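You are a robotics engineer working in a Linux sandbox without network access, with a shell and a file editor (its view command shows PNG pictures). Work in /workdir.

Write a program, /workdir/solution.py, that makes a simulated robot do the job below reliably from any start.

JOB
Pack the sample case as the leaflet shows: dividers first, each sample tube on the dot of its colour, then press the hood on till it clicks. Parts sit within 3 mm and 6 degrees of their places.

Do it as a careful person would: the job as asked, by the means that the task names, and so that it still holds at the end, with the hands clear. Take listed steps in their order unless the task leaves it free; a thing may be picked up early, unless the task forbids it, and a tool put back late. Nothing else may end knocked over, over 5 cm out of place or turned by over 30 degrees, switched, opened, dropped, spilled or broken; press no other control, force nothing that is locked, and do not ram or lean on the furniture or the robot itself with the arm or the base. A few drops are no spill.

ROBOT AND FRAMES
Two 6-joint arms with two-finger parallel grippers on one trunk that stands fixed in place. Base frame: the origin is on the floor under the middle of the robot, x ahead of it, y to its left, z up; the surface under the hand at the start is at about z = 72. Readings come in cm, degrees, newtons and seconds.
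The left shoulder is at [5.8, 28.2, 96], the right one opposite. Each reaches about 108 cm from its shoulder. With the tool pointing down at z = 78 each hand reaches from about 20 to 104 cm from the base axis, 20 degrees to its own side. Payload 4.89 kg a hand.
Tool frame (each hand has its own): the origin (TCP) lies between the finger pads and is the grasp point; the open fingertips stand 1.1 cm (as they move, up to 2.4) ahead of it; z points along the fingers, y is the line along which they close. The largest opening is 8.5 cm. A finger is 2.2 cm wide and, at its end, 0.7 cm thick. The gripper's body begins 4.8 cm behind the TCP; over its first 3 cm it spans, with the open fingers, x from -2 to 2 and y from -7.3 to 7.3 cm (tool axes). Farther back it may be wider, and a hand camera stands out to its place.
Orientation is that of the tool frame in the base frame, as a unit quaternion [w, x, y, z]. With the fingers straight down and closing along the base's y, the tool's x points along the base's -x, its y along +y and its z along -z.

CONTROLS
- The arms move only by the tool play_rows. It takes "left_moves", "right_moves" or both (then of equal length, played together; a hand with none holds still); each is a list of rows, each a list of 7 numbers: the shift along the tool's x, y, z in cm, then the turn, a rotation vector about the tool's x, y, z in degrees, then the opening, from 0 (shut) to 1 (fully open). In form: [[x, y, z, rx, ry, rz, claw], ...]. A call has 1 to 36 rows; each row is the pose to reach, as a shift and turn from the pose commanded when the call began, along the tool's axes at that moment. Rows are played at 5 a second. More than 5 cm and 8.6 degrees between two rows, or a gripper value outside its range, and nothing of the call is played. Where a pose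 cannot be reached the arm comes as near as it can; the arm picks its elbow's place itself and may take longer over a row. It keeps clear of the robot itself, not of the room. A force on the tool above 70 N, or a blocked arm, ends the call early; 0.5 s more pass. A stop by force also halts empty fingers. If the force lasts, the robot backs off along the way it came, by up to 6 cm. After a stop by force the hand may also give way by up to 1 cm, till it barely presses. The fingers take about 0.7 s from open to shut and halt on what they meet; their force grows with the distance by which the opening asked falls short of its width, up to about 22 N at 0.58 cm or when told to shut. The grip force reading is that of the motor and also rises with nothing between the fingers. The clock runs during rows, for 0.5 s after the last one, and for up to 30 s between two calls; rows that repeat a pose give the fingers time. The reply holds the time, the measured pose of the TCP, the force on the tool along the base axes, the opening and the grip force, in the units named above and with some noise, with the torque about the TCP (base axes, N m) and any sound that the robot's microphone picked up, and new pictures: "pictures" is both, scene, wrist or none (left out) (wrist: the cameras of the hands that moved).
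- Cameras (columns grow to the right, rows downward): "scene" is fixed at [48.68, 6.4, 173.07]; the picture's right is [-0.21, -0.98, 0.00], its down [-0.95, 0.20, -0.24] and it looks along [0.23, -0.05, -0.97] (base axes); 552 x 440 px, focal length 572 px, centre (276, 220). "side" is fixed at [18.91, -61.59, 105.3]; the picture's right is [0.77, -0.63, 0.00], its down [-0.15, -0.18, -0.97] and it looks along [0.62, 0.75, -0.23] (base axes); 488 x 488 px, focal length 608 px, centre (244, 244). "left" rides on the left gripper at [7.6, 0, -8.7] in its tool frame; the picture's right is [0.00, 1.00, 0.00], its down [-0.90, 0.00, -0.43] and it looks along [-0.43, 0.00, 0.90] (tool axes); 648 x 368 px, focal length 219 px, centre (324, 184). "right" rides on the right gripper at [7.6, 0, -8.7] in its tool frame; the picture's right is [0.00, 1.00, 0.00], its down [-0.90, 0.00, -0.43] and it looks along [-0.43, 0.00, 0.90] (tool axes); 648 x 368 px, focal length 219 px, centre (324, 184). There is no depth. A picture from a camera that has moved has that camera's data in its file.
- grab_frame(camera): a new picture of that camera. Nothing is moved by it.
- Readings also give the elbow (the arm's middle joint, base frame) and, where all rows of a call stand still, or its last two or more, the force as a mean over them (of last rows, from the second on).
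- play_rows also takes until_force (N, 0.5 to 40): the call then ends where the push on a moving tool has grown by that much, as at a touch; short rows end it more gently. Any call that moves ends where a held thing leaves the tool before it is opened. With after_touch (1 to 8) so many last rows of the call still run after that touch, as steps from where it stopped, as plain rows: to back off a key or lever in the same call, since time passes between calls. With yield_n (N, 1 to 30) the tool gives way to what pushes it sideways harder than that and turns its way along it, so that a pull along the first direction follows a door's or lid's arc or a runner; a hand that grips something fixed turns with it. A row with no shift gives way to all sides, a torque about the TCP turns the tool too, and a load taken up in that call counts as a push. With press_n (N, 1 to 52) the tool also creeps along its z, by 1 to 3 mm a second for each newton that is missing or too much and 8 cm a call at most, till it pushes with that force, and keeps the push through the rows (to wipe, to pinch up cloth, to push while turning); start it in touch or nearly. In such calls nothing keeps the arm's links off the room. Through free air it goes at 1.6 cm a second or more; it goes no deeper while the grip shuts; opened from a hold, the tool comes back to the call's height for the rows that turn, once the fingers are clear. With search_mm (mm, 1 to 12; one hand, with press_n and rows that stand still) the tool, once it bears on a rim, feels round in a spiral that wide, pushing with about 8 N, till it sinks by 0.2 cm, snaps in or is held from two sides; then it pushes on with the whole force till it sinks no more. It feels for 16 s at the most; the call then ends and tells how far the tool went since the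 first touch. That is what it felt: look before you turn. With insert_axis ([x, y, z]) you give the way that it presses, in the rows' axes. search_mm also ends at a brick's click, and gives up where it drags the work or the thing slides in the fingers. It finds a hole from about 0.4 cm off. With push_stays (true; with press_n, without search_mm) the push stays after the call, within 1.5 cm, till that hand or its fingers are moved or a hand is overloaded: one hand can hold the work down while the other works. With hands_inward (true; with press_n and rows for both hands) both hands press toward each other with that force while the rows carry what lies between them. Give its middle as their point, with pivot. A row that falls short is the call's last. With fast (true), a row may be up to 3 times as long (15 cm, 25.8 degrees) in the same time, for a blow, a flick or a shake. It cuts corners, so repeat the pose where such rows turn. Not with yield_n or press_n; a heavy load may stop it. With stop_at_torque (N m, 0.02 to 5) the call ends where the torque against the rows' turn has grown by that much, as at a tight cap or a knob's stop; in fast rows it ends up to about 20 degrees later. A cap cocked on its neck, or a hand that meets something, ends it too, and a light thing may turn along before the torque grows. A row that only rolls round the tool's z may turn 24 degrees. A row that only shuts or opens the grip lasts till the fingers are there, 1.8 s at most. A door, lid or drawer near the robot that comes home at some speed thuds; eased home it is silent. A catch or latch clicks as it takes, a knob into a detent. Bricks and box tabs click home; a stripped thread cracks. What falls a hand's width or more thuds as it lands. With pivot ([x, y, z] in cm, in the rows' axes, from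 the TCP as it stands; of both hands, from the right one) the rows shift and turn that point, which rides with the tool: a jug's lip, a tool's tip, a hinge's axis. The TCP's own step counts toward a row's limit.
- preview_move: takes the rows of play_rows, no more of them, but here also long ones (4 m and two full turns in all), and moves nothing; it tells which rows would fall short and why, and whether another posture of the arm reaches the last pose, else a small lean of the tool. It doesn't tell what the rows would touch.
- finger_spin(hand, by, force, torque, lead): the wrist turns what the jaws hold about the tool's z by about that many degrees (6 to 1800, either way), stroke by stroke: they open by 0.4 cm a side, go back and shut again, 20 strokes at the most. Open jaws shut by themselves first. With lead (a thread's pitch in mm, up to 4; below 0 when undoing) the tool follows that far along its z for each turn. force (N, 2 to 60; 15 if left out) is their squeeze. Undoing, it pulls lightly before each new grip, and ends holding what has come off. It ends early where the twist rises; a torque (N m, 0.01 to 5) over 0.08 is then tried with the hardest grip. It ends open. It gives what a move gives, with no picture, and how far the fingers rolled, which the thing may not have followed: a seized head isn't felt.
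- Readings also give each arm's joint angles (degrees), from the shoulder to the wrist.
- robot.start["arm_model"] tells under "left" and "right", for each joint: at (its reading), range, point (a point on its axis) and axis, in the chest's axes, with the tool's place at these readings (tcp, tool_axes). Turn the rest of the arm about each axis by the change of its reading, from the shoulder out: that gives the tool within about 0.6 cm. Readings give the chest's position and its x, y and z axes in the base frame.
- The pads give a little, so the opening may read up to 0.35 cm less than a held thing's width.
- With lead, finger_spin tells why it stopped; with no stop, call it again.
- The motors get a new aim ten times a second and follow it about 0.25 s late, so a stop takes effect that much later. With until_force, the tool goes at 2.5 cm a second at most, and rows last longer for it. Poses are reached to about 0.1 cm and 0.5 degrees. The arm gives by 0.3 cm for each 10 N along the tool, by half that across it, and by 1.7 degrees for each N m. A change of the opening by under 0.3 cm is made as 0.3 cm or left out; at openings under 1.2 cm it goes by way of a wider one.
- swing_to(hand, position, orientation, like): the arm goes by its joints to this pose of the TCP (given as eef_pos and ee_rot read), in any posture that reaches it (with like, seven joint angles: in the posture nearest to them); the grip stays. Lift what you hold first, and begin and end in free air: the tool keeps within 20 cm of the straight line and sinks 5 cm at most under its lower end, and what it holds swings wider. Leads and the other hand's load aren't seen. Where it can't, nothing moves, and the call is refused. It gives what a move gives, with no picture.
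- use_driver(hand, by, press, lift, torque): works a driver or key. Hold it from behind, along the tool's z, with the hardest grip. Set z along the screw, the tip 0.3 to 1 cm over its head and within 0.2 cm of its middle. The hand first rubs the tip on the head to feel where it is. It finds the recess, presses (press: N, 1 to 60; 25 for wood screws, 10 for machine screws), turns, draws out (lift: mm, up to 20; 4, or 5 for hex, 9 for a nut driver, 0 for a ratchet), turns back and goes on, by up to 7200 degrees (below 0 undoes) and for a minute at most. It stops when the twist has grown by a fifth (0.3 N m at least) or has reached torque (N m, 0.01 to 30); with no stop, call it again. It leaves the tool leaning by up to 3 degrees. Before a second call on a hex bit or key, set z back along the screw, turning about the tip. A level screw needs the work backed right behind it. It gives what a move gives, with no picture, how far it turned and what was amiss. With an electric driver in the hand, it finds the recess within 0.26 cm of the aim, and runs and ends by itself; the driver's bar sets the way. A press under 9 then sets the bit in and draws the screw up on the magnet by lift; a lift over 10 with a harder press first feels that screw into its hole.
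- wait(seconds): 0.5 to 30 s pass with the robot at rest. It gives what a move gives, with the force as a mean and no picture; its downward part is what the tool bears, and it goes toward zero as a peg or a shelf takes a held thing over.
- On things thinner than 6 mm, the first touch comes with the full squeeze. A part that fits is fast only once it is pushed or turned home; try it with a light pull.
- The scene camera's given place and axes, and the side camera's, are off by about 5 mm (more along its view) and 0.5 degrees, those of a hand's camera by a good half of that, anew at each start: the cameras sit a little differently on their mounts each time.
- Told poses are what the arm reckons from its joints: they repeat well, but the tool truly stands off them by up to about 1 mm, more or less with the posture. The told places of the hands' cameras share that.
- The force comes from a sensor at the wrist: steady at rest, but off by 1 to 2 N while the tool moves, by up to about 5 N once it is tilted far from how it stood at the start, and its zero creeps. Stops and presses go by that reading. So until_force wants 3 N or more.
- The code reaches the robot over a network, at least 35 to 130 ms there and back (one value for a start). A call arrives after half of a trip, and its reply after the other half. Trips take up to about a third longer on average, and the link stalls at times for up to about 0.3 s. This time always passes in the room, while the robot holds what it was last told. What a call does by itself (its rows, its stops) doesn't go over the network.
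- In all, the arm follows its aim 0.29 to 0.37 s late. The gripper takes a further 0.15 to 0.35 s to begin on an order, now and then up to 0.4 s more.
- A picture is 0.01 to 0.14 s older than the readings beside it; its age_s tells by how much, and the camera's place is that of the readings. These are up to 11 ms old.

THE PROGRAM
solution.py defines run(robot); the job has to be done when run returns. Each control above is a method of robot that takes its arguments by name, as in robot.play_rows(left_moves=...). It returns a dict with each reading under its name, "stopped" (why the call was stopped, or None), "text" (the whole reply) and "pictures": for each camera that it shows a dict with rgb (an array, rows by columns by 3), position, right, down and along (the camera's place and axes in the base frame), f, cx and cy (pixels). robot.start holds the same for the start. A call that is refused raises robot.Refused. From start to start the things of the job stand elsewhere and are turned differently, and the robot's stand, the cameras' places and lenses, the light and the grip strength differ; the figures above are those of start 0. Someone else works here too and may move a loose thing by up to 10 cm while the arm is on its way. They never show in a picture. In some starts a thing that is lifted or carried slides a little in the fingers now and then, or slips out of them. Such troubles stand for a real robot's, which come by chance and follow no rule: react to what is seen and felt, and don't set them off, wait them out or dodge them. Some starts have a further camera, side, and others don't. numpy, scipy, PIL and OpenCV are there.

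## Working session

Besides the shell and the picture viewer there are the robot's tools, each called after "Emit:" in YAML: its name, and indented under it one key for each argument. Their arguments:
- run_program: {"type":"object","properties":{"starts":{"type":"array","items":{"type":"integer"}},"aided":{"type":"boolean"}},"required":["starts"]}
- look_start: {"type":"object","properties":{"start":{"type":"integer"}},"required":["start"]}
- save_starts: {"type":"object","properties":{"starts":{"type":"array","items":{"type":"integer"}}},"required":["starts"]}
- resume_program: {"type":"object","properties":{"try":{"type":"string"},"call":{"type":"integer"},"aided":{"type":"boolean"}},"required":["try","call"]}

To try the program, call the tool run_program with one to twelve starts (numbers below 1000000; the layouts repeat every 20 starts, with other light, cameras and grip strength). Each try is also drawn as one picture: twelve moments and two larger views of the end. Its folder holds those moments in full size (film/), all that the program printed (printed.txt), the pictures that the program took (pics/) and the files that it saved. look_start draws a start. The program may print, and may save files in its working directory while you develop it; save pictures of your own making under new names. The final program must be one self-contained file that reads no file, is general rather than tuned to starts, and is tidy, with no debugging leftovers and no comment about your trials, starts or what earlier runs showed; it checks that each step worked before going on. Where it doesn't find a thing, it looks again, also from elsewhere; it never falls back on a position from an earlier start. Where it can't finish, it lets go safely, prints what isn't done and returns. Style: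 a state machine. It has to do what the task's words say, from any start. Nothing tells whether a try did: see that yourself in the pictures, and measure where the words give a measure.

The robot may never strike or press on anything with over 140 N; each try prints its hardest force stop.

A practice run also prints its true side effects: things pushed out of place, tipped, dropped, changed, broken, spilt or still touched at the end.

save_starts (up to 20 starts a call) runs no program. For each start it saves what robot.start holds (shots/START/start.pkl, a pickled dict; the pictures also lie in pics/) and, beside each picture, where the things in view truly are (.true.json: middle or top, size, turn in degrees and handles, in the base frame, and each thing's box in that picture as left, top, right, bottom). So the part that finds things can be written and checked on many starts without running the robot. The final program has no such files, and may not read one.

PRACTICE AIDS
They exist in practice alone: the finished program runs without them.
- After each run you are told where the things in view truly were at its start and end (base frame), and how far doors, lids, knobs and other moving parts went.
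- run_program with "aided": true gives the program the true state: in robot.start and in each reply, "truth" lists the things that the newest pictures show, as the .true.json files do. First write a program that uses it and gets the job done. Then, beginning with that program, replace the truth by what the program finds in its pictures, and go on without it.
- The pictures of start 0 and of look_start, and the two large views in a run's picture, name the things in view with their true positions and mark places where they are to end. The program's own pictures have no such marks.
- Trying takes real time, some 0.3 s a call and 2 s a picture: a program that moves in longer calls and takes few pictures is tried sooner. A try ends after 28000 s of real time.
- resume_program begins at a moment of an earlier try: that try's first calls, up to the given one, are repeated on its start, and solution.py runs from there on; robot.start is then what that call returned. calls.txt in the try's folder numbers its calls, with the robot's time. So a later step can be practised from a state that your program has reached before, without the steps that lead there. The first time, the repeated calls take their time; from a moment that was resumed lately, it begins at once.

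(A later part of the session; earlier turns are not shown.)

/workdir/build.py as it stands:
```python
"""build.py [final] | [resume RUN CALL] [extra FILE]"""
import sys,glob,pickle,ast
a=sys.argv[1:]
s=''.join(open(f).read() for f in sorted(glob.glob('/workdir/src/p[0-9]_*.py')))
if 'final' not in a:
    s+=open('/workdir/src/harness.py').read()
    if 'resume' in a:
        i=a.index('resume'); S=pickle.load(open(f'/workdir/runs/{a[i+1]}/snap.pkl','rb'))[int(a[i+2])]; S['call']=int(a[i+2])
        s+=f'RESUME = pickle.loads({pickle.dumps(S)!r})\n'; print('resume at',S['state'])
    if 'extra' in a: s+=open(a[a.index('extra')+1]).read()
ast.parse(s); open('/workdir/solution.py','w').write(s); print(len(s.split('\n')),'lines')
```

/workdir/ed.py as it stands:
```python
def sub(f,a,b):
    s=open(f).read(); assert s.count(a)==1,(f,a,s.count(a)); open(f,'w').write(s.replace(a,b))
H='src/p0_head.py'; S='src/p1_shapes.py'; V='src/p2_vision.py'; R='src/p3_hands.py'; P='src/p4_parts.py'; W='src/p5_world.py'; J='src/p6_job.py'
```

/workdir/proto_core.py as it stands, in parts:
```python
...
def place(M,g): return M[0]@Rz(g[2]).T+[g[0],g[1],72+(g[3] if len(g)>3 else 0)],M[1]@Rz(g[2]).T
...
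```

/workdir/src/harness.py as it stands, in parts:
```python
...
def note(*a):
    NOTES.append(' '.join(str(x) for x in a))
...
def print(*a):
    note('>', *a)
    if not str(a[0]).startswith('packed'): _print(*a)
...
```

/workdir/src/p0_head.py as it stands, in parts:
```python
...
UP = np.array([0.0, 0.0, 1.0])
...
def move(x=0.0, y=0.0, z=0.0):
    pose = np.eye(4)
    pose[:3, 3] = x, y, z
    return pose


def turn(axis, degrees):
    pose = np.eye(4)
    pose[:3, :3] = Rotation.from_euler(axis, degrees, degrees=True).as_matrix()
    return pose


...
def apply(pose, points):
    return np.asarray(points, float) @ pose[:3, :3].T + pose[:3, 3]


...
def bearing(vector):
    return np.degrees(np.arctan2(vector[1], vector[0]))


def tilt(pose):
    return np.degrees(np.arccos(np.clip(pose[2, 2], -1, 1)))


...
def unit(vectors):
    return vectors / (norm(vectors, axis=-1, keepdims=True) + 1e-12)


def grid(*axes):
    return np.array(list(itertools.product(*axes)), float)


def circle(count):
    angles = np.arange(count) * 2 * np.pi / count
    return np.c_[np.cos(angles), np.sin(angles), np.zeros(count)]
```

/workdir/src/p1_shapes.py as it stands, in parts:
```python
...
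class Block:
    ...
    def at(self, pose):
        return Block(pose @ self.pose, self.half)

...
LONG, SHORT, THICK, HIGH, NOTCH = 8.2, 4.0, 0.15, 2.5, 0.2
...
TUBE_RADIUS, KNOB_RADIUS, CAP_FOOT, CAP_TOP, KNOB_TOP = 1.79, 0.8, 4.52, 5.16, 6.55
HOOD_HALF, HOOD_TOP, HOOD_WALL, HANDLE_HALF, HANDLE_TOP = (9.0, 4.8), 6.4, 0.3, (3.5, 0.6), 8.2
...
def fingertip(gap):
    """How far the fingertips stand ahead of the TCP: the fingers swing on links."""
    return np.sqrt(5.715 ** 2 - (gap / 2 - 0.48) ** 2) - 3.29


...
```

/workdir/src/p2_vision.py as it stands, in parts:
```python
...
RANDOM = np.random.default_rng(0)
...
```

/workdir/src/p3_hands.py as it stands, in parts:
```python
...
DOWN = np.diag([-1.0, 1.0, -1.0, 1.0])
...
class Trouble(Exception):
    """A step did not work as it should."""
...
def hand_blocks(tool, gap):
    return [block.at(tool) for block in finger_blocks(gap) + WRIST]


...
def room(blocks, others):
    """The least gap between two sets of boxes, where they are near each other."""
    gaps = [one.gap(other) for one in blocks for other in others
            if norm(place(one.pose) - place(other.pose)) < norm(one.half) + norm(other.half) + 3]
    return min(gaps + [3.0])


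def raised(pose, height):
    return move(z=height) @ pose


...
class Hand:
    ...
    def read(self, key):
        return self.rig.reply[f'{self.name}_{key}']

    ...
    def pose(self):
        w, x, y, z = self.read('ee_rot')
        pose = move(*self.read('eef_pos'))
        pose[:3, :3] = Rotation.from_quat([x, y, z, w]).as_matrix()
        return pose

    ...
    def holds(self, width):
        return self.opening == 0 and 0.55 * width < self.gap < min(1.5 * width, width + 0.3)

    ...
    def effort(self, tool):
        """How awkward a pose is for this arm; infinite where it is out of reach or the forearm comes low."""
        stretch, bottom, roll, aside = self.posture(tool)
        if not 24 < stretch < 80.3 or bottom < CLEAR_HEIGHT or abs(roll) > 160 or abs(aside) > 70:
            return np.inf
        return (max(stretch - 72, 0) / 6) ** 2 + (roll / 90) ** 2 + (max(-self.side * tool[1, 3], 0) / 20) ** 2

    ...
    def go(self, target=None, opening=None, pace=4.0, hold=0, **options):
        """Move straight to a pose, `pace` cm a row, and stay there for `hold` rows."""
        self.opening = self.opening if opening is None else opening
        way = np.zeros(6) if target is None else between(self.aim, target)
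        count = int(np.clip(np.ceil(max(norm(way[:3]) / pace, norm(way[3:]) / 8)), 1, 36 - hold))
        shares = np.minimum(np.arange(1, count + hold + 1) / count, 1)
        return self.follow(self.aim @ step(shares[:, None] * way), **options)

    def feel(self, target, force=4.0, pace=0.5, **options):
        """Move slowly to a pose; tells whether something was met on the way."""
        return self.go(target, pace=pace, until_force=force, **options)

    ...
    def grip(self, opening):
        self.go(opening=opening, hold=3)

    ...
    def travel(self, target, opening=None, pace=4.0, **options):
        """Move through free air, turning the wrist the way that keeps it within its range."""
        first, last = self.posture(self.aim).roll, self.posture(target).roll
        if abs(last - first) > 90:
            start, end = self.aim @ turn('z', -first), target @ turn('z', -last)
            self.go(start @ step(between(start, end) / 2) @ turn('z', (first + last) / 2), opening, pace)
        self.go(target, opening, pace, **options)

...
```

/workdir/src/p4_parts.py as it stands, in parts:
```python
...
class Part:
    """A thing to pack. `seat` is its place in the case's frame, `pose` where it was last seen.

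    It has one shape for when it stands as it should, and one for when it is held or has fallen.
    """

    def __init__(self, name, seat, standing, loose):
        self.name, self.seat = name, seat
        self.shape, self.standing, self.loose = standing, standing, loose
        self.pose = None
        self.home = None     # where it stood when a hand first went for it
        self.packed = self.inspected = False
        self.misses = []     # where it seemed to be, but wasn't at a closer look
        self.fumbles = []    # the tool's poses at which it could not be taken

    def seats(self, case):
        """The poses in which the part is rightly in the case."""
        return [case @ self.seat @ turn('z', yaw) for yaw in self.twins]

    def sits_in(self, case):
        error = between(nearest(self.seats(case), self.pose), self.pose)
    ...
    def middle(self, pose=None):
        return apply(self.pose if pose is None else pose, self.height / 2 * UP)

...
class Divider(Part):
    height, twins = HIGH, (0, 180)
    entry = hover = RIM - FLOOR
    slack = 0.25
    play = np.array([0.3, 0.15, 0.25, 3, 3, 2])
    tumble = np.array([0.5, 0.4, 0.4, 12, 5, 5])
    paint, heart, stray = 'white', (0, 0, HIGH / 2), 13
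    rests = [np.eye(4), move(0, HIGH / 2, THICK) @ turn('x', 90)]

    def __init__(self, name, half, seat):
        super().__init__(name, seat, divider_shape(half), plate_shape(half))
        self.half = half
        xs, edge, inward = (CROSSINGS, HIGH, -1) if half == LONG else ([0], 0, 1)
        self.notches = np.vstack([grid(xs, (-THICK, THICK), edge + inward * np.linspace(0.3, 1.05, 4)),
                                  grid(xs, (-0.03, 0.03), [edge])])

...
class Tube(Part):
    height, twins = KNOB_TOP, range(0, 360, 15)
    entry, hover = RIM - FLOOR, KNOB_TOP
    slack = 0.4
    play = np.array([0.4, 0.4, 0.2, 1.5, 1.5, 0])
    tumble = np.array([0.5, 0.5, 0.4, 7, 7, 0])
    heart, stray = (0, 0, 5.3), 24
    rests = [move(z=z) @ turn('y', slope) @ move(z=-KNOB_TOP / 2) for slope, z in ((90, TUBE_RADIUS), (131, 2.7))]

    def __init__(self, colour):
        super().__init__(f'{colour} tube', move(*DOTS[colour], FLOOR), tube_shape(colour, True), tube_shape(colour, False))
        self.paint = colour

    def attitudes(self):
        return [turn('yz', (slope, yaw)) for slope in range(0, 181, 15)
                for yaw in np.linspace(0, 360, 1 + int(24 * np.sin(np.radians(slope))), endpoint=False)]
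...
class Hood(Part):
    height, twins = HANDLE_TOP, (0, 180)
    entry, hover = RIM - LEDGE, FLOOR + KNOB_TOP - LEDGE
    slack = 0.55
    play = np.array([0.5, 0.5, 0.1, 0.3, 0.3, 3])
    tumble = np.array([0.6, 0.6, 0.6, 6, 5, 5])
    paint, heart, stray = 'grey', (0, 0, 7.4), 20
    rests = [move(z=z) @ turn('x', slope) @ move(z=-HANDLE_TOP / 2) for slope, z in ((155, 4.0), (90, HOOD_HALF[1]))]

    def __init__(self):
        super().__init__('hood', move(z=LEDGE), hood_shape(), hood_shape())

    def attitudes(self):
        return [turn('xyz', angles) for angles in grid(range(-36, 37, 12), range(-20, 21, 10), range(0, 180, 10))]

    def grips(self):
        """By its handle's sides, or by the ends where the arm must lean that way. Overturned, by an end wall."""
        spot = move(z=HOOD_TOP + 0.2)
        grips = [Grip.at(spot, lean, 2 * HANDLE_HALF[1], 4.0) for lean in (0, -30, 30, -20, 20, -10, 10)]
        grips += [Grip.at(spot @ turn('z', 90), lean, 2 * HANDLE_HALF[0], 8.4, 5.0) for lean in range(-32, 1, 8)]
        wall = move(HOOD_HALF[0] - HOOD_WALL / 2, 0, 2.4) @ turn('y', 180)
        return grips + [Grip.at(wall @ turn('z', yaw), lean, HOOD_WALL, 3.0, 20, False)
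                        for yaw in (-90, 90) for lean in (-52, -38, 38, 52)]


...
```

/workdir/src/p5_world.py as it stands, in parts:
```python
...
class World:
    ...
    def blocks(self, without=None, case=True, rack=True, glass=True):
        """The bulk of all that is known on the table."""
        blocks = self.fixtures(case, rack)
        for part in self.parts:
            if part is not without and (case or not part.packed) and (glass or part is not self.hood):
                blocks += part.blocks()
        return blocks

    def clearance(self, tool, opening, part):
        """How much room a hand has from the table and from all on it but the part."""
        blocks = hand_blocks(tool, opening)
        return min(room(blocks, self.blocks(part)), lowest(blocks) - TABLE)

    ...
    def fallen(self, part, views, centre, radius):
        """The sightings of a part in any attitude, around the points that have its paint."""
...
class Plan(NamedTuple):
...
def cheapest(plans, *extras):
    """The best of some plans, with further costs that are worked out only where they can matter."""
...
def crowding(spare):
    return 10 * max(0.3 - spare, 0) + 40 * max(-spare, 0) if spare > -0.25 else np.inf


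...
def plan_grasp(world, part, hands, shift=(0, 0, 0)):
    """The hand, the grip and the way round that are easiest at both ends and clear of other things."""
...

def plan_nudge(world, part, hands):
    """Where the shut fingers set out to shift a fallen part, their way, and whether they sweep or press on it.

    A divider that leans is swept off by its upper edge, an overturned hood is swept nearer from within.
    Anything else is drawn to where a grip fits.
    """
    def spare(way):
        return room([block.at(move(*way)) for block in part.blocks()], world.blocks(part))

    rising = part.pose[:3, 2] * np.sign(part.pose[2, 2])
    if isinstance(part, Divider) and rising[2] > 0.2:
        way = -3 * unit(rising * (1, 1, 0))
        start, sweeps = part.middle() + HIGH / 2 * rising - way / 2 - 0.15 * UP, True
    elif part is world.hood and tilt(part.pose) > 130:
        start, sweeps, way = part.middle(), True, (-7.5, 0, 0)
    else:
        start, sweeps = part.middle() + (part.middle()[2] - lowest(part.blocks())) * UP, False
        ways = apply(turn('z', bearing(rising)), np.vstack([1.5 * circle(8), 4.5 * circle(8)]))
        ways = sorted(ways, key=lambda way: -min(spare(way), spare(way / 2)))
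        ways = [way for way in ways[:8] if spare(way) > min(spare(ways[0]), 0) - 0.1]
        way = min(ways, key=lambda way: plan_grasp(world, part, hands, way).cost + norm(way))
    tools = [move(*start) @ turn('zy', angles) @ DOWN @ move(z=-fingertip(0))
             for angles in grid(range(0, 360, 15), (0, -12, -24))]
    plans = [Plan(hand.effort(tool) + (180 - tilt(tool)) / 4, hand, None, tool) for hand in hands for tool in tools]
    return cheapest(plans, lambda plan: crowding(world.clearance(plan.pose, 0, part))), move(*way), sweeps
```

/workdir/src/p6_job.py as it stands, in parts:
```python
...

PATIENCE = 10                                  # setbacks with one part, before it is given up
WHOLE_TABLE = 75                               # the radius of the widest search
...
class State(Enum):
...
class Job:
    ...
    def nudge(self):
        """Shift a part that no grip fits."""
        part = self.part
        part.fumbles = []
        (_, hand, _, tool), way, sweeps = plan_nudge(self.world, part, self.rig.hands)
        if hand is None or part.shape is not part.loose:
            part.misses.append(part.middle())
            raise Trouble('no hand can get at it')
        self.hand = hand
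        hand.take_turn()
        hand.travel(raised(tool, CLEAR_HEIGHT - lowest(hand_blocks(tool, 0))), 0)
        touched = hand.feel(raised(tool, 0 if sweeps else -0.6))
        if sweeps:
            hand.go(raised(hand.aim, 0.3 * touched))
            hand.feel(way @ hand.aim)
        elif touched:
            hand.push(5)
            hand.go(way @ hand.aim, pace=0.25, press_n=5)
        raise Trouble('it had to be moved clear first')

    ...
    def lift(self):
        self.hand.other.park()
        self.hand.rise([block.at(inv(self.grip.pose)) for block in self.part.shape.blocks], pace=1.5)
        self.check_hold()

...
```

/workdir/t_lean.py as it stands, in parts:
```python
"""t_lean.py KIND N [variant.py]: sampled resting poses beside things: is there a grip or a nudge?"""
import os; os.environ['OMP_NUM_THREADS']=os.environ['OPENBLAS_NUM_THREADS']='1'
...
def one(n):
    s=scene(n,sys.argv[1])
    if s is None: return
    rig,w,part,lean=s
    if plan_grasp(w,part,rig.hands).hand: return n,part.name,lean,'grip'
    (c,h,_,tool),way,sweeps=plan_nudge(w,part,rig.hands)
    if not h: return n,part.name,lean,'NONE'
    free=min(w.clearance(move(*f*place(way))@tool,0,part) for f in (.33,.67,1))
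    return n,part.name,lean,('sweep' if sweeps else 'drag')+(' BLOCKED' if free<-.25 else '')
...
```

```bash
cd /workdir && python - <<'E'
exec(open('ed.py').read())
s=open(W).read(); i=s.index('def plan_nudge')
s=s[:i]+'''def plan_nudge(world, part, hands, variety=0):
    """Where the shut fingers set out to shift a fallen part, their way, and whether they sweep or press on it.

    A divider that leans is swept off by its upper edge, an overturned hood is swept nearer from within.
    Anything else, or a divider that can't be got at from behind, is drawn to where a grip fits.
    """
    def spare(way):
        return room([block.at(move(*way)) for block in part.blocks()], world.blocks(part))

    def easiest(starts, way):
        costs = 0.5 * norm(starts - starts[0], axis=1) + RANDOM.uniform(0, variety, len(starts))
        tools = [(cost, move(*start) @ turn('zy', angles) @ DOWN @ move(z=-fingertip(0)))
                 for cost, start in zip(costs, starts) for angles in grid(range(0, 360, 15), (0, -12, -24))]
        plans = [Plan(cost + hand.effort(tool) + (180 - tilt(tool)) / 4, hand, None, tool)
                 for hand in hands for cost, tool in tools]
        return cheapest(plans, lambda plan: crowding(world.clearance(plan.pose, 0, part)),
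                        lambda plan: crowding(world.clearance(move(*way / 2) @ plan.pose, 0, part)))

    rising = part.pose[:3, 2] * np.sign(part.pose[2, 2])
    if part is world.hood and tilt(part.pose) > 130:
        way = np.array([-7.5, 0, 0])
        return easiest(part.middle()[None], way), way, True
    if isinstance(part, Divider) and rising[2] > 0.2:
        way = -3 * unit(rising * (1, 1, 0))
        plan = easiest(apply(part.pose, part.spine[::3]) + HIGH / 2 * rising - way / 2 - 0.15 * UP, way)
        if plan.hand:
            return plan, way, True
    ways = apply(turn('z', bearing(rising)), np.vstack([1.5 * circle(8), 4.5 * circle(8)]))
    ways = sorted(ways, key=lambda way: -min(spare(way), spare(way / 2)))
    ways = [way for way in ways[:8] if spare(way) > min(spare(ways[0]), 0) - 0.1]
    way = min(ways, key=lambda way: plan_grasp(world, part, hands, way).cost + norm(way))
    return easiest(apply(part.pose, part.spine) + part.girth * UP, way), way, False


'''
open(W,'w').write(s)
sub(P,'''    paint, heart, stray = 'white', (0, 0, HIGH / 2), 13
''','''    paint, heart, stray, girth = 'white', (0, 0, HIGH / 2), 13, THICK
''')
sub(P,'''        self.half = half
''','''        self.half = half
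        self.spine = grid((0, -0.7 * half, 0.7 * half), [0], (HIGH / 2, 0, HIGH))
''')
sub(P,'''    heart, stray = (0, 0, 5.3), 24
''','''    heart, stray, girth = (0, 0, 5.3), 24, TUBE_RADIUS
    spine = grid([0], [0], (3.2, 4.5, 1.0))
''')
sub(P,'''    paint, heart, stray = 'grey', (0, 0, 7.4), 20
''','''    paint, heart, stray, girth = 'grey', (0, 0, 7.4), 20, HOOD_HALF[1]
    spine = grid([0], [0], [HANDLE_TOP / 2])
''')
sub(J,"plan_nudge(self.world, part, self.rig.hands)","plan_nudge(self.world, part, self.rig.hands, self.setbacks)")
sub(J,"hand.feel(way @ hand.aim)","hand.feel(move(*way) @ hand.aim)")
sub(J,"hand.go(way @ hand.aim, pace","hand.go(move(*way) @ hand.aim, pace")
sub('t_lean.py',"move(*f*place(way))","move(*f*way)")
E
time timeout 570 python t_lean.py div 200
```

```text
[(('short', False, 'grip'), 29), (('short', True, 'grip'), 22), (('long', False, 'sweep'), 18), (('short', False, 'sweep'), 17), (('short', False, 'drag'), 9), (('short', True, 'drag'), 9), (('long', True, 'grip'), 8), (('long', False, 'grip'), 6), (('long', False, 'drag'), 5), (('long', True, 'drag'), 3), (('short', False, 'NONE'), 2), (('long', False, 'NONE'), 1)]
[(20, 20, 'NONE'), (64, 69, 'NONE'), (120, 45, 'NONE')]
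real	3m37.110s
user	7m2.467s
sys	0m0.301s
```

```bash
cd /workdir && python - <<'E'
exec(open('ed.py').read())
sub(P,"20, HOOD_HALF[1]\n","20, 4.5\n")
sub(P,'''    It has one shape for when it stands as it should, and one for when it is held or has fallen.
''','''    It has one shape for when it stands as it should, and one for when it is held or has fallen.
    Each kind gives:
      twins         the turns about its z that leave it the same
      hover, entry  the heights over its seat at which it clears the packed parts, and the case's rim
      slack         how far over its seat it may seem to be when it rests there
      play, tumble  how freely its pose is fitted when it stands, and when it has fallen
      paint, heart  its most telling paint, and a point that has it
      rests, stray  the ways in which it can lie, and how far it may get when it drops
      spine, girth  points within it over which a finger can press on it, and how far under its surface they are
''')
E
time timeout 570 python t_lean.py tube 120
```

```text
[(('', True, 'grip'), 54), (('', True, 'drag'), 22), (('', True, 'NONE'), 2)]
[(49, 90, 'NONE'), (78, 90, 'NONE')]
real	7m17.297s
user	13m51.058s
sys	0m0.313s
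```

```bash
cd /workdir && cat tmp/stop1.py; cat mkdrop.sh; python build.py resume 048_start164 73 extra tmp/stop1.py; sed -n 72,75p runs/048_start164/calls.txt | cut -c1-100
```

```text
PATIENCE = 6
def EXTRA(j):
    j.choose = lambda: State.STOPPED
#!/bin/bash
# mkdrop.sh div|tube|hood SEED [build args]
case $1 in
 div) L="['long divider','first short divider','second short divider','third short divider']";;
 tube) L="[c+' tube' for c in 'black red yellow blue purple orange green white'.split()]+['hood']";;
esac
sed -e "s/DROPLIST/$L/" -e "s/SEED/$2/" tmp/drop.py > tmp/drop_x.py; shift; shift
python build.py extra tmp/drop_x.py "$@"
resume at locate
2066 lines
72 277.0 s play_rows
73 279.0 s play_rows
74 296.6 s play_rows
75 300.5 s play_rows
```

Emit:
resume_program:
  try: "048_start164"
  call: 73
  aided: true

```text
start 164: the program ran to its end; ended at 375 s after 21 calls; force stops 0; side effects: none; picture: runs/049_start164/film.png
truly, at the start (base frame, cm): sample case middle [71.8, 11.8, 73.5], turned 91.0 degrees; long divider middle [71.6, -3.0, 73.7], turned 8.0 degrees; short divider middle [72.9, -11.9, 73.7], turned 8.0 degrees; short divider middle [72.5, -9.0, 73.7], turned 8.0 degrees; short divider middle [72.0, -6.0, 73.7], turned 8.0 degrees; sample tube middle [50.7, 27.1, 75.3], turned 85.0 degrees; sample tube middle [60.4, 33.3, 75.3], turned -53.0 degrees; sample tube middle [77.7, 27.9, 75.3], turned 150.0 degrees; sample tube middle [68.3, 34.0, 75.3], turned 155.0 degrees; sample tube middle [92.9, 38.8, 75.3], turned 14.0 degrees; sample tube middle [68.8, 28.2, 75.3], turned -180.0 degrees; sample tube middle [76.3, 34.4, 75.3], turned 156.0 degrees; sample tube middle [88.3, 22.8, 75.3], turned -143.0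 degrees; case hood middle [86.5, 9.7, 76.1], turned -90.0 degrees; divider rack middle [72.3, -7.5, 72.6], turned 8.0 degrees; thumb nut middle [72.0, 40.7, 72.8], turned 0.0 degrees
truly, at the end (base frame, cm): sample case middle [71.8, 11.8, 73.5], turned 91.0 degrees; long divider middle [66.2, 1.5, 72.1], turned -14.0 degrees; short divider middle [72.9, -12.0, 73.7], turned 8.0 degrees; short divider middle [72.5, -9.0, 73.7], turned 8.0 degrees; short divider middle [72.0, -6.0, 73.7], turned 8.0 degrees; sample tube middle [50.7, 27.1, 75.3], turned 85.0 degrees; sample tube middle [60.4, 33.3, 75.3], turned -53.0 degrees; sample tube middle [77.7, 27.9, 75.3], turned 150.0 degrees; sample tube middle [68.3, 34.0, 75.3], turned 155.0 degrees; sample tube middle [92.9, 38.8, 75.3], turned 14.0 degrees; sample tube middle [68.8, 28.2, 75.3], turned -180.0 degrees; sample tube middle [76.3, 34.4, 75.3], turned 156.0 degrees; sample tube middle [88.3, 22.8, 75.3], turned -143.0 degrees; case hood middle [86.5, 9.7, 76.1], turned -90.0 degrees; duster middle [70.2, -55.9, 73.7], its own corners [[74.1, -46.8, 72.1], [69.3, -54.4, 72.0], [74.0, -57.9, 74.8], [73.3, -53.0, 72.2]], 29% lying open; thumb nut middle [72.0, 40.7, 72.8], turned 0.0 degrees
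nudge long divider: it had to be moved clear first
nudge long divider: it had to be moved clear first
Not done: long divider, first short divider, second short divider, third short divider, black tube, red tube, yellow tube, blue tube, purple tube, orange tube, green tube, white tube, hood
calls 94 pics 9 cpu 49 t 375
```

```bash
cd /workdir && cut -c1-200 runs/049_start164/notes.txt
```

```text
LOCATE long divider right #73 t=279
  plan None cpu 0.0
  fallen 0.74+0.88 0.61+0.87 0.58+0.66 0.74+0.88 0.74+0.88 0.56+0.66 0.74+0.88 0.74+0.88 0.57+0.66
  find long divider [0, 1, 2] True .14+.08 .99+.87 .38+.00 .45+.62 .41+.66 .38+.55 .42+.57 err[ 0.09 -0.02  0.01] tilt 141.8/143 LOOSE
PICK long divider left #77 t=290
  plan None cpu 0.0
NUDGE long divider left #77 t=290
TROUBLE it had to be moved clear first
> nudge long divider: it had to be moved clear first
RECOVER long divider left #81 t=315
SEEK long divider left #82 t=316
  case [3, 4, 5] 0.06 .98+.85 err[0.09 0.07 0.01] tilt 0.0/0
  fallen 0.76+0.96 0.76+0.96 0.76+0.96 0.75+0.96 0.76+0.96 0.76+0.96 0.76+0.96 0.76+0.96 0.76+0.96
  find long divider [3, 4, 5] True .15+.16 .99+.94 .38+.01 .30+.75 .37+.73 .32+.74 .30+.75 err[0.09 0.02 0.07] tilt 130.1/132 LOOSE
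LOCATE long divider left #85 t=322
  plan None cpu 1.3
  fallen 0.77+0.96 0.63+0.72 0.59+0.75 0.77+0.96 0.64+0.68 0.58+0.73 0.77+0.96 0.63+0.68 0.59+0.72
  find long divider [6, 7, 8] True .15+.08 .99+.87 .34+.01 .34+.75 .35+.76 .29+.54 .28+.59 err[0.11 0.01 0.06] tilt 130.6/132 LOOSE
PICK long divider left #88 t=345
  plan None cpu 1.2
NUDGE long divider left #88 t=345
TROUBLE it had to be moved clear first
> nudge long divider: it had to be moved clear first
GIVE_UP long divider left #92 t=370
SET_DOWN long divider left #92 t=370
FINISH long divider left #92 t=370
> Not done: long divider, first short divider, second short divider, third short divider, black tube, red tube, yellow tube, blue tube, purple tube, orange tube, green tube, white tube, hood
```

```bash
cd /workdir && cat tmp/drop.py; sed -i 1d tmp/stop1.py; python - <<'E'
exec(open('ed.py').read())
sub(J,"PATIENCE = 10 ","PATIENCE = 14 ")
E
```

```text
PATIENCE = 6
DROP = DROPLIST
def EXTRA(j):
    rng = np.random.default_rng(int(abs(j.rig.reply['right_eef_pos'][0]) * 100) + SEED); todo = list(DROP)
    carry0, give0, choose0 = j.carry, j.set_down, j.choose
    def carry():
        if j.part.name not in todo: return carry0()
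        todo.remove(j.part.name); hand = j.hand; u = rng.uniform(0, 1); j.setbacks = 0
        if u < 0.35 and j.part.middle()[2] < TABLE + 8: hand.go(raised(hand.aim, 2 + 18 * u), pace=1.5); nxt = raised(hand.aim, 3)
        else:
            j.lift(); seat = plan_seat(j.world, j.part, hand, j.grip).pose
            a = hand.aim; way = between(a, raised(seat @ j.grip.pose, CLEAR_HEIGHT - seat[2, 3])); f = (max(u - 0.35, 0) / 0.65) ** 1.5
            hand.go(a @ step(way * f), pace=3); nxt = hand.aim @ step(way * min(1 - f, 6 / norm(way[:3]), 20 / (norm(way[3:]) + 1e-6)))
        note('FORCED DROP', j.part.name, 'u %.2f' % u, place(hand.aim))
        try: hand.go(nxt, opening=min(j.grip.width + 0.5, 8.5), pace=1.5)
        finally: hand.grip(0)
        raise Trouble('forced drop')
    def set_down():
        out = give0()
        if j.part is None or not isinstance(j.part, Tube): return out
        print('SKIP', j.part.name); j.world.parts.remove(j.part); j.setbacks = 0
        while j.part.name in todo: todo.remove(j.part.name)
        j.part = None
        return State.CHOOSE
    def choose():
        if not todo and j.part is not None and j.part.packed: print('ALL DROPS RECOVERED'); return State.STOPPED
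        return choose0()
    j.carry, j.set_down, j.choose = carry, set_down, choose
```

```bash
cd /workdir && cat > tmp/lean.py <<'E'
PATIENCE = 8
def EXTRA(j):
    rng = np.random.default_rng(int(abs(j.rig.reply['right_eef_pos'][0]) * 100)); todo = [p.name for p in j.world.parts[:4]]
    carry0, choose0 = j.carry, j.choose
    def carry():
        if j.part.name not in todo: return carry0()
        todo.remove(j.part.name); hand, w, part = j.hand, j.world, j.part; j.setbacks = 0
        j.lift(); opts = []
        for yaw, half in ((0, 4.85), (180, 4.85), (90, 9.05), (270, 9.05)):
            for flip in (0, 180):
                d = rng.uniform(1.5, 1.9)
                foot = w.case @ turn('z', yaw) @ move(rng.uniform(-1, 1), half + d, 0.1)
                tool = foot @ turn('z', flip) @ j.grip.pose
                free = room(hand_blocks(tool, 1.5) + [b.at(foot) for b in part.loose.blocks], w.blocks(part, case=False))
                if free > 0.2: opts.append((hand.effort(tool) + rng.uniform(0, 3) + 2 * (half > 5), foot, tool))
        _, foot, tool = min(opts, key=lambda o: o[0])
        hand.travel(raised(tool, hand.aim[2, 3] - tool[2, 3]), pace=3); hand.go(raised(tool, 4)); hand.feel(tool)
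        hand.grip(1.3); part.pose = hand.pose @ inv(j.grip.pose); j.grip = None
        hand.go(raised(hand.aim, 0.9), pace=0.5)
        hand.go(move(*(-1.25 * foot[:3, 1])) @ hand.aim, pace=0.3)
        note('FORCED LEAN', part.name)
        raise Trouble('forced drop')
    def choose():
        if not todo and j.part is not None and j.part.packed: print('ALL DROPS RECOVERED'); return State.STOPPED
        return choose0()
    j.carry, j.choose = carry, choose
E
python build.py extra tmp/lean.py
```

```text
2088 lines
```

Emit:
run_program:
  starts: [174,175,177,178]
  aided: true

```text
start 174: the program ran to its end; ended at 586 s after 241 calls; force stops 0; side effects: none; picture: runs/050_start174/film.png
truly, at the start (base frame, cm): sample case middle [68.0, 7.7, 73.5], turned -97.0 degrees; long divider middle [70.5, -9.5, 73.7], turned -10.0 degrees; short divider middle [69.0, -18.3, 73.7], turned -10.0 degrees; short divider middle [69.5, -15.4, 73.7], turned -10.0 degrees; short divider middle [70.0, -12.4, 73.7], turned -10.0 degrees; sample tube middle [51.7, 20.0, 75.3], turned -170.0 degrees; sample tube middle [55.3, 38.0, 75.3], turned -132.0 degrees; sample tube middle [78.4, 26.6, 75.3], turned 36.0 degrees; sample tube middle [61.6, 23.9, 75.3], turned 127.0 degrees; sample tube middle [87.0, 39.4, 75.3], turned 101.0 degrees; sample tube middle [78.9, 18.0, 75.3], turned 14.0 degrees; sample tube middle [67.8, 30.6, 75.3], turned 163.0 degrees; sample tube middle [58.1, 13.7, 75.3], turned -13.0 degrees; case hood middle [82.6, 4.2, 76.1], turned -93.0 degrees; divider rack middle [69.7, -13.9, 72.6], turned -10.0 degrees; thumb nut middle [67.0, 35.7, 72.8], turned 0.0 degrees
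truly, at the end (base frame, cm): sample case middle [68.3, 12.1, 73.5], turned -94.0 degrees; long divider middle [68.3, 12.1, 73.7], turned -94.0 degrees; short divider middle [68.5, 16.3, 73.7], turned -4.0 degrees; short divider middle [67.9, 7.9, 73.7], turned -4.0 degrees; short divider middle [68.2, 12.1, 73.7], turned -4.0 degrees; sample tube middle [51.7, 20.0, 75.3], turned -170.0 degrees; sample tube middle [55.3, 38.0, 75.3], turned -132.0 degrees; sample tube middle [78.4, 26.6, 75.3], turned 36.0 degrees; sample tube middle [61.6, 23.9, 75.3], turned 127.0 degrees; sample tube middle [87.0, 39.4, 75.3], turned 101.0 degrees; sample tube middle [78.9, 18.0, 75.3], turned 14.0 degrees; sample tube middle [67.8, 30.6, 75.3], turned 163.0 degrees; sample tube middle [58.1, 13.7, 75.3], turned -13.0 degrees; case hood middle [82.6, 4.2, 76.1], turned -93.0 degrees; divider rack middle [69.7, -13.9, 72.6], turned -10.0 degrees; small spring middle [75.4, 35.3, 73.0], turned 0.0 degrees
carry long divider: forced drop
carry first short divider: forced drop
carry second short divider: forced drop
carry third short divider: forced drop
ALL DROPS RECOVERED
calls 241 pics 96 cpu 97 t 586

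start 175: the program ran to its end; ended at 684 s after 262 calls; force stops 0; side effects: none; picture: runs/050_start175/film.png
truly, at the start (base frame, cm): sample case middle [59.6, -0.1, 73.5], turned 28.0 degrees; long divider middle [59.6, -17.3, 73.7], turned 32.0 degrees; short divider middle [64.3, -24.9, 73.7], turned 32.0 degrees; short divider middle [62.7, -22.4, 73.7], turned 32.0 degrees; short divider middle [61.1, -19.8, 73.7], turned 32.0 degrees; sample tube middle [87.4, 20.4, 75.3], turned -68.0 degrees; sample tube middle [78.7, 21.9, 75.3], turned -99.0 degrees; sample tube middle [59.2, 13.5, 75.3], turned -175.0 degrees; sample tube middle [67.5, 19.8, 75.3], turned -171.0 degrees; sample tube middle [89.1, 27.8, 75.3], turned -176.0 degrees; sample tube middle [79.4, 12.7, 75.3], turned 13.0 degrees; sample tube middle [48.5, 16.3, 75.3], turned -5.0 degrees; sample tube middle [65.9, 13.7, 75.3], turned -6.0 degrees; case hood middle [84.9, -1.4, 76.1], turned -88.0 degrees; divider rack middle [61.9, -21.1, 72.6], turned 32.0 degrees; thumb nut middle [67.0, 30.7, 72.8], turned 0.0 degrees
truly, at the end (base frame, cm): sample case middle [60.3, -2.1, 73.5], turned 21.0 degrees; long divider middle [60.2, -2.1, 73.7], turned 21.0 degrees; short divider middle [56.3, -3.6, 73.7], turned 111.0 degrees; short divider middle [64.2, -0.6, 73.7], turned 111.0 degrees; short divider middle [60.3, -2.1, 73.7], turned 111.0 degrees; sample tube middle [87.4, 20.4, 75.3], turned -68.0 degrees; sample tube middle [78.7, 21.9, 75.3], turned -99.0 degrees; sample tube middle [59.2, 13.5, 75.3], turned -175.0 degrees; sample tube middle [67.5, 19.8, 75.3], turned -171.0 degrees; sample tube middle [89.1, 27.8, 75.3], turned -176.0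 degrees; sample tube middle [79.4, 12.7, 75.3], turned 13.0 degrees; sample tube middle [48.5, 16.3, 75.3], turned -5.0 degrees; sample tube middle [65.9, 13.7, 75.3], turned -6.0 degrees; case hood middle [84.9, -1.4, 76.1], turned -88.0 degrees; divider rack middle [62.0, -21.2, 72.6], turned 32.0 degrees; thumb nut middle [67.0, 30.7, 72.8], turned 0.0 degrees
carry long divider: forced drop
nudge long divider: it had to be moved clear first
carry first short divider: forced drop
carry second short divider: forced drop
carry third short divider: forced drop
ALL DROPS RECOVERED
calls 262 pics 102 cpu 135 t 684

start 177: the program ran to its end; ended at 682 s after 254 calls; force stops 0; side effects: none; picture: runs/050_start177/film.png
truly, at the start (base frame, cm): sample case middle [68.9, 12.8, 73.5], turned -88.0 degrees; long divider middle [70.7, -4.3, 73.7], turned -11.0 degrees; short divider middle [69.0, -13.1, 73.7], turned -11.0 degrees; short divider middle [69.6, -10.2, 73.7], turned -11.0 degrees; short divider middle [70.1, -7.2, 73.7], turned -11.0 degrees; sample tube middle [57.0, 9.6, 75.3], turned 113.0 degrees; sample tube middle [57.4, 44.2, 75.3], turned -38.0 degrees; sample tube middle [85.1, 22.4, 75.3], turned -91.0 degrees; sample tube middle [69.3, 26.9, 75.3], turned 150.0 degrees; sample tube middle [87.6, 33.2, 75.3], turned 118.0 degrees; sample tube middle [49.8, 24.8, 75.3], turned -46.0 degrees; sample tube middle [65.5, 33.9, 75.3], turned 155.0 degrees; sample tube middle [57.3, 24.2, 75.3], turned 50.0 degrees; case hood middle [81.5, 9.7, 76.1], turned -90.0 degrees; thumb nut middle [67.0, 40.7, 72.8], turned 0.0 degrees; small spring middle [75.4, 51.1, 73.0], turned 0.0 degrees
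truly, at the end (base frame, cm): sample case middle [72.9, 13.0, 73.5], turned -89.0 degrees; long divider middle [72.9, 13.0, 73.7], turned -89.0 degrees; short divider middle [72.8, 17.1, 73.7], turned -179.0 degrees; short divider middle [73.0, 8.8, 73.7], turned 1.0 degrees; short divider middle [72.9, 12.9, 73.7], turned -179.0 degrees; sample tube middle [57.0, 9.6, 75.3], turned 113.0 degrees; sample tube middle [57.4, 44.2, 75.3], turned -38.0 degrees; sample tube middle [85.1, 22.4, 75.3], turned -91.0 degrees; sample tube middle [69.3, 26.9, 75.3], turned 150.0 degrees; sample tube middle [87.6, 33.2, 75.3], turned 118.0 degrees; sample tube middle [49.8, 24.8, 75.3], turned -46.0 degrees; sample tube middle [65.5, 33.9, 75.3], turned 155.0 degrees; sample tube middle [57.3, 24.2, 75.3], turned 50.0 degrees; case hood middle [82.6, 9.8, 76.1], turned -89.0 degrees; small spring middle [75.4, 40.3, 73.0], turned 0.0 degrees; thumb nut middle [67.0, 40.7, 72.8], turned 0.0 degrees
carry long divider: forced drop
nudge long divider: it had to be moved clear first
carry first short divider: forced drop
carry second short divider: forced drop
carry third short divider: forced drop
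ALL DROPS RECOVERED
calls 254 pics 102 cpu 150 t 682

start 178: the program ran to its end; ended at 736 s after 278 calls; force stops 0; side effects: none; picture: runs/050_start178/film.png
truly, at the start (base frame, cm): sample case middle [75.6, 0.8, 73.5], turned 31.0 degrees; long divider middle [77.5, -18.1, 73.7], turned 13.0 degrees; short divider middle [79.6, -26.9, 73.7], turned 13.0 degrees; short divider middle [78.9, -23.9, 73.7], turned 13.0 degrees; short divider middle [78.2, -21.0, 73.7], turned 13.0 degrees; sample tube middle [83.4, 14.0, 75.3], turned 138.0 degrees; sample tube middle [97.9, 32.3, 75.3], turned -89.0 degrees; sample tube middle [59.8, 13.6, 75.3], turned -169.0 degrees; sample tube middle [77.6, 23.2, 75.3], turned -98.0 degrees; sample tube middle [96.7, 12.7, 75.3], turned 140.0 degrees; sample tube middle [89.9, 13.9, 75.3], turned -91.0 degrees; sample tube middle [71.8, 14.7, 75.3], turned -31.0 degrees; sample tube middle [88.9, 23.3, 75.3], turned -117.0 degrees; case hood middle [93.5, -3.8, 76.1], turned 83.0 degrees; thumb nut middle [77.0, 30.7, 72.8], turned 0.0 degrees; divider rack middle [78.5, -22.5, 72.6], turned 13.0 degrees
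truly, at the end (base frame, cm): sample case middle [76.4, -1.0, 73.5], turned 29.0 degrees; long divider middle [76.4, -1.0, 73.7], turned 29.0 degrees; short divider middle [72.7, -3.1, 73.7], turned 119.0 degrees; short divider middle [80.1, 1.1, 73.7], turned 119.0 degrees; short divider middle [76.4, -1.0, 73.7], turned -61.0 degrees; sample tube middle [83.4, 14.0, 75.3], turned 138.0 degrees; sample tube middle [97.9, 32.3, 75.3], turned -89.0 degrees; sample tube middle [59.8, 13.6, 75.3], turned -169.0 degrees; sample tube middle [77.6, 23.2, 75.3], turned -98.0 degrees; sample tube middle [96.7, 12.7, 75.3], turned 140.0 degrees; sample tube middle [89.9, 13.9, 75.3], turned -91.0 degrees; sample tube middle [71.8, 14.7, 75.3], turned -31.0 degrees; sample tube middle [88.9, 23.3, 75.3], turned -117.0 degrees; case hood middle [93.5, -3.8, 76.1], turned 83.0 degrees; divider rack middle [78.5, -22.4, 72.6], turned 13.0 degrees; leaflet middle [112.4, 0.2, 85.3], turned -90.0 degrees
carry long divider: forced drop
nudge long divider: it had to be moved clear first
carry first short divider: forced drop
hand_over first short divider: it slipped out of the fingers
hand_over first short divider: it is not in the fingers
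carry second short divider: forced drop
carry third short divider: forced drop
ALL DROPS RECOVERED
calls 278 pics 109 cpu 142 t 736
```

```bash
cd /workdir && for r in 174 175 177 178; do echo == $r; grep -E "^FORCED|^NUDGE|^HAND_OVER|^SEEK|^  case .* [0-9.]+ |LOOSE" runs/050_start$r/notes.txt | awk '/^  case/{split($0,a,"] ");split(a[2],b," "); if(b[1]+0>0.25) print "   case moved",b[1]; next} /LOOSE/{n=split($0,a," "); if(prev ~ /SEEK/) print "   tilt",a[n-1]; prev=""; next} /SEEK/{prev=$0;next} {print $1,$2,$3}' | tr '\n' ';'; echo; done; grep -n -B12 -A16 "slipped" runs/050_start178/notes.txt | cut -c1-190 | tail -22;  grep -n -B8 -A6 "TROUBLE it is not in the" runs/050_start178/notes.txt | cut -c1-190
```

```text
== 174
FORCED LEAN long;   case moved 1.26;   tilt 90.0/90;HAND_OVER long divider;FORCED LEAN first;   case moved 0.89;   tilt 89.9/90;HAND_OVER first short;FORCED LEAN second;   case moved 1.01;   tilt 89.8/90;HAND_OVER second short;FORCED LEAN third;   case moved 1.14;   tilt 89.8/90;HAND_OVER third short;
== 175
FORCED LEAN long;   case moved 0.95;   tilt 89.3/90;NUDGE long divider;   tilt 89.7/90;HAND_OVER long divider;FORCED LEAN first;   case moved 1.07;   tilt 89.4/90;HAND_OVER first short;FORCED LEAN second;   case moved 0.98;   tilt 89.7/90;HAND_OVER second short;FORCED LEAN third;   case moved 1.2;   tilt 89.5/90;HAND_OVER third short;
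== 177
FORCED LEAN long;   case moved 0.99;   tilt 89.9/90;NUDGE long divider;   tilt 89.8/90;HAND_OVER long divider;FORCED LEAN first;   case moved 1.08;   tilt 90.2/90;HAND_OVER first short;FORCED LEAN second;   case moved 1.15;   tilt 89.6/90;HAND_OVER second short;FORCED LEAN third;   case moved 0.68;   tilt 89.8/90;HAND_OVER third short;
== 178
FORCED LEAN long;   case moved 1.17;   tilt 89.2/90;NUDGE long divider;   tilt 89.7/90;HAND_OVER long divider;FORCED LEAN first;   case moved 0.88;   tilt 89.2/90;HAND_OVER first short;HAND_OVER first short;   tilt 90.1/90;HAND_OVER first short;FORCED LEAN second;   case moved 1.0;   tilt 89.8/90;HAND_OVER second short;FORCED LEAN third;   case moved 0.97;   tilt 89.6/90;HAND_OVER third short;
90-  refine first short divider [54] True .77+.93 err[-0.02  0.09  0.02] tilt 90.1/90
91-   #118 r [72.56  4.34 73.04] F [-0.8, -0.4, 2.0] T [0.04, -0.1, 0.04] gap 8.51 stopped in row 10 (right hand): force was asked; the command []
92-HAND_OVER first short divider right #120 t=365
93-   #124 r [59.01 -0.88 91.85] F [0.4, 0.6, 0.0] T [-0.01, 0.04, 0.06] gap 4.45 stopped in row 9 (right hand): the held thing left the tool; ['heard: thud']
94:TROUBLE it slipped out of the fingers
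95:> hand_over first short divider: it slipped out of the fingers
96-RECOVER first short divider right #124 t=374
97-HAND_OVER first short divider right #125 t=376
98-TROUBLE it is not in the fingers
99-> hand_over first short divider: it is not in the fingers
100-RECOVER first short divider right #126 t=377
101-SEEK first short divider right #126 t=377
102-  case [55, 56, 57] 0.1 .90+.62 err[-0.09 -0.05  0.05] tilt 0.0/0
103-  find first short divider [55, 56, 57] True .29+.10 .96+.12 .23+.21 .21+.25 .24+.18 .18+.20 .27+.18 err[0.01 0.05 0.06] tilt 90.1/90 LOOSE
104-LOCATE first short divider right #129 t=384
105-  plan ('right', 'cost 22.5 slant 0 width 2.5', False) cpu 0.8
106-  find first short divider [58, 59, 60] True .29+.02 .91+-.10 .31+.20 .22+.20 .23+.14 .44+.17 .18+.17 err[-0.01  0.06  0.03] tilt 89.6/90 LOOSE
107-PICK first short divider right #132 t=397
108-  plan ('right', 'cost 22.9 slant 0 width 2.5', False) cpu 0.8
109-  refine first short divider [61] True .85+.99 err[-0.01  0.06  0.03] tilt 89.6/90
110-   #136 r [54.57 -1.58 74.29] F [0.3, -0.2, 1.1] T [0.01, 0.02, 0.03] gap 3.39 stopped in row 10 (right hand): force was asked; the command []
111-HAND_OVER first short divider right #138 t=416
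90-  refine first short divider [54] True .77+.93 err[-0.02  0.09  0.02] tilt 90.1/90
91-   #118 r [72.56  4.34 73.04] F [-0.8, -0.4, 2.0] T [0.04, -0.1, 0.04] gap 8.51 stopped in row 10 (right hand): force was asked; the command []
92-HAND_OVER first short divider right #120 t=365
93-   #124 r [59.01 -0.88 91.85] F [0.4, 0.6, 0.0] T [-0.01, 0.04, 0.06] gap 4.45 stopped in row 9 (right hand): the held thing left the tool; ['heard: thud']
94-TROUBLE it slipped out of the fingers
95-> hand_over first short divider: it slipped out of the fingers
96-RECOVER first short divider right #124 t=374
97-HAND_OVER first short divider right #125 t=376
98:TROUBLE it is not in the fingers
99-> hand_over first short divider: it is not in the fingers
100-RECOVER first short divider right #126 t=377
101-SEEK first short divider right #126 t=377
102-  case [55, 56, 57] 0.1 .90+.62 err[-0.09 -0.05  0.05] tilt 0.0/0
103-  find first short divider [55, 56, 57] True .29+.10 .96+.12 .23+.21 .21+.25 .24+.18 .18+.20 .27+.18 err[0.01 0.05 0.06] tilt 90.1/90 LOOSE
104-LOCATE first short divider right #129 t=384
```

```bash
cd /workdir && python - <<'E'
exec(open('ed.py').read())
sub(R,"0.55 * width < self.gap","max(0.55 * width, width - 1) < self.gap")
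L='tmp/lean.py'
sub(L,"d = rng.uniform(1.5, 1.9)","d = rng.uniform(1.45, 1.6)")
sub(L,'''        hand.go(raised(hand.aim, 0.9), pace=0.5)
        hand.go(move(*(-1.25 * foot[:3, 1])) @ hand.aim, pace=0.3)
''','''        hand.go(raised(hand.aim, 4), pace=1); out = foot[:3, 1]
        hand.go(move(*(1.4 * out)) @ hand.aim, opening=0, hold=4); hand.go(raised(hand.aim, -2.9), pace=1)
        hand.go(move(*(-1.1 * out)) @ hand.aim, pace=0.15)
''')
sub(L,"hand.grip(1.3)","hand.grip(0.9)")
E
python build.py extra tmp/lean.py
```

```text
2089 lines
```

Emit:
run_program:
  starts: [176,179]
  aided: true

```text
start 176: the program ran to its end; ended at 638 s after 251 calls; force stops 0; side effects: none; picture: runs/051_start176/film.png
truly, at the start (base frame, cm): sample case middle [58.9, 7.5, 73.5], turned 86.0 degrees; long divider middle [48.5, -9.9, 73.7], turned -4.0 degrees; short divider middle [47.9, -18.9, 73.7], turned -4.0 degrees; short divider middle [48.1, -15.9, 73.7], turned -4.0 degrees; short divider middle [48.3, -12.9, 73.7], turned -4.0 degrees; sample tube middle [63.8, 22.9, 75.3], turned 53.0 degrees; sample tube middle [56.6, 25.5, 75.3], turned 24.0 degrees; sample tube middle [74.6, 20.8, 75.3], turned 96.0 degrees; sample tube middle [45.3, 13.0, 75.3], turned 40.0 degrees; sample tube middle [75.6, 27.0, 75.3], turned 72.0 degrees; sample tube middle [78.0, 34.4, 75.3], turned 92.0 degrees; sample tube middle [43.0, 21.2, 75.3], turned -158.0 degrees; sample tube middle [41.9, 36.1, 75.3], turned -44.0 degrees; case hood middle [74.0, 3.9, 76.1], turned -81.0 degrees; divider rack middle [48.2, -14.4, 72.6], turned -4.0 degrees; thumb nut middle [57.0, 35.7, 72.8], turned 0.0 degrees
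truly, at the end (base frame, cm): sample case middle [58.9, 7.8, 73.5], turned 86.0 degrees; long divider middle [58.9, 7.8, 73.7], turned -94.0 degrees; short divider middle [58.5, 3.6, 73.7], turned -4.0 degrees; short divider middle [59.2, 12.0, 73.7], turned 176.0 degrees; short divider middle [58.9, 7.8, 73.7], turned 176.0 degrees; sample tube middle [63.8, 22.9, 75.3], turned 53.0 degrees; sample tube middle [56.6, 25.5, 75.3], turned 24.0 degrees; sample tube middle [74.6, 20.8, 75.3], turned 96.0 degrees; sample tube middle [45.3, 13.0, 75.3], turned 40.0 degrees; sample tube middle [75.6, 27.0, 75.3], turned 72.0 degrees; sample tube middle [78.0, 34.4, 75.3], turned 92.0 degrees; sample tube middle [43.0, 21.2, 75.3], turned -158.0 degrees; sample tube middle [41.9, 36.1, 75.3], turned -44.0 degrees; case hood middle [74.0, 3.9, 76.1], turned -81.0 degrees; leaflet middle [91.6, 5.4, 85.3], turned -90.0 degrees; divider rack middle [48.2, -14.4, 72.6], turned -4.0 degrees
carry long divider: forced drop
carry first short divider: forced drop
carry second short divider: forced drop
carry third short divider: forced drop
ALL DROPS RECOVERED
calls 251 pics 96 cpu 95 t 637

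start 179: the program ran to its end; ended at 704 s after 259 calls; force stops 0; side effects: none; picture: runs/051_start179/film.png
truly, at the start (base frame, cm): sample case middle [74.5, 9.2, 73.5], turned -92.0 degrees; long divider middle [70.6, -4.3, 73.7], turned -1.0 degrees; short divider middle [70.4, -13.3, 73.7], turned -1.0 degrees; short divider middle [70.5, -10.3, 73.7], turned -1.0 degrees; short divider middle [70.5, -7.3, 73.7], turned -1.0 degrees; sample tube middle [87.8, 32.8, 75.3], turned 123.0 degrees; sample tube middle [55.7, 32.5, 75.3], turned -137.0 degrees; sample tube middle [91.2, 25.5, 75.3], turned -113.0 degrees; sample tube middle [70.5, 26.5, 75.3], turned 9.0 degrees; sample tube middle [90.2, 46.4, 75.3], turned -126.0 degrees; sample tube middle [77.4, 30.5, 75.3], turned 114.0 degrees; sample tube middle [59.8, 16.9, 75.3], turned 70.0 degrees; sample tube middle [58.4, 9.5, 75.3], turned -128.0 degrees; case hood middle [87.6, 7.2, 76.1], turned -93.0 degrees; divider rack middle [70.5, -8.8, 72.6], turned -1.0 degrees; thumb nut middle [72.0, 40.7, 72.8], turned 0.0 degrees
truly, at the end (base frame, cm): sample case middle [75.4, 9.3, 73.5], turned -91.0 degrees; long divider middle [75.4, 9.3, 73.7], turned 89.0 degrees; short divider middle [75.5, 13.4, 73.7], turned -1.0 degrees; short divider middle [75.3, 5.1, 73.7], turned -1.0 degrees; short divider middle [75.4, 9.3, 73.7], turned 179.0 degrees; sample tube middle [87.8, 32.8, 75.3], turned 123.0 degrees; sample tube middle [55.7, 32.5, 75.3], turned -137.0 degrees; sample tube middle [91.2, 25.5, 75.3], turned -113.0 degrees; sample tube middle [70.5, 26.5, 75.3], turned 9.0 degrees; sample tube middle [90.2, 46.4, 75.3], turned -126.0 degrees; sample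 tube middle [77.4, 30.5, 75.3], turned 114.0 degrees; sample tube middle [59.8, 16.9, 75.3], turned 70.0 degrees; sample tube middle [58.4, 9.5, 75.3], turned -128.0 degrees; case hood middle [87.6, 7.2, 76.1], turned -93.0 degrees; divider rack middle [70.5, -8.8, 72.6], turned -1.0 degrees; loose plunger middle [84.6, 40.2, 73.5], turned -90.0 degrees
carry long divider: forced drop
nudge long divider: it had to be moved clear first
carry first short divider: forced drop
carry second short divider: forced drop
carry third short divider: forced drop
ALL DROPS RECOVERED
calls 259 pics 102 cpu 191 t 704
```

```bash
cd /workdir && cat > lsum.sh <<'E'
for r in runs/$1*; do echo == $r; grep -E "^FORCED|^NUDGE|^HAND_OVER|^SEEK|^  case .* [0-9.]+ |LOOSE" $r/notes.txt | awk '/^  case/{split($0,a,"] ");split(a[2],b," "); if(b[1]+0>0.25) print "   case moved",b[1]; next} /LOOSE/{n=split($0,a," "); if(prev ~ /SEEK/) print "   tilt",a[n-1]; prev=""; next} /SEEK/{prev=$0;next} {print $1,$2,$3}' | tr '\n' ';'; echo; done
E
bash lsum.sh 051
```

```text
== runs/051_start176
FORCED LEAN long;   tilt 89.4/90;HAND_OVER long divider;FORCED LEAN first;   tilt 89.1/90;HAND_OVER first short;FORCED LEAN second;   tilt 89.7/90;HAND_OVER second short;FORCED LEAN third;   tilt 89.8/90;HAND_OVER third short;
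== runs/051_start179
FORCED LEAN long;   tilt 90.9/90;NUDGE long divider;   tilt 90.2/90;HAND_OVER long divider;FORCED LEAN first;   tilt 90.8/90;HAND_OVER first short;FORCED LEAN second;   case moved 0.27;   tilt 90.4/90;HAND_OVER second short;FORCED LEAN third;   case moved 0.27;   tilt 89.5/90;HAND_OVER third short;
```

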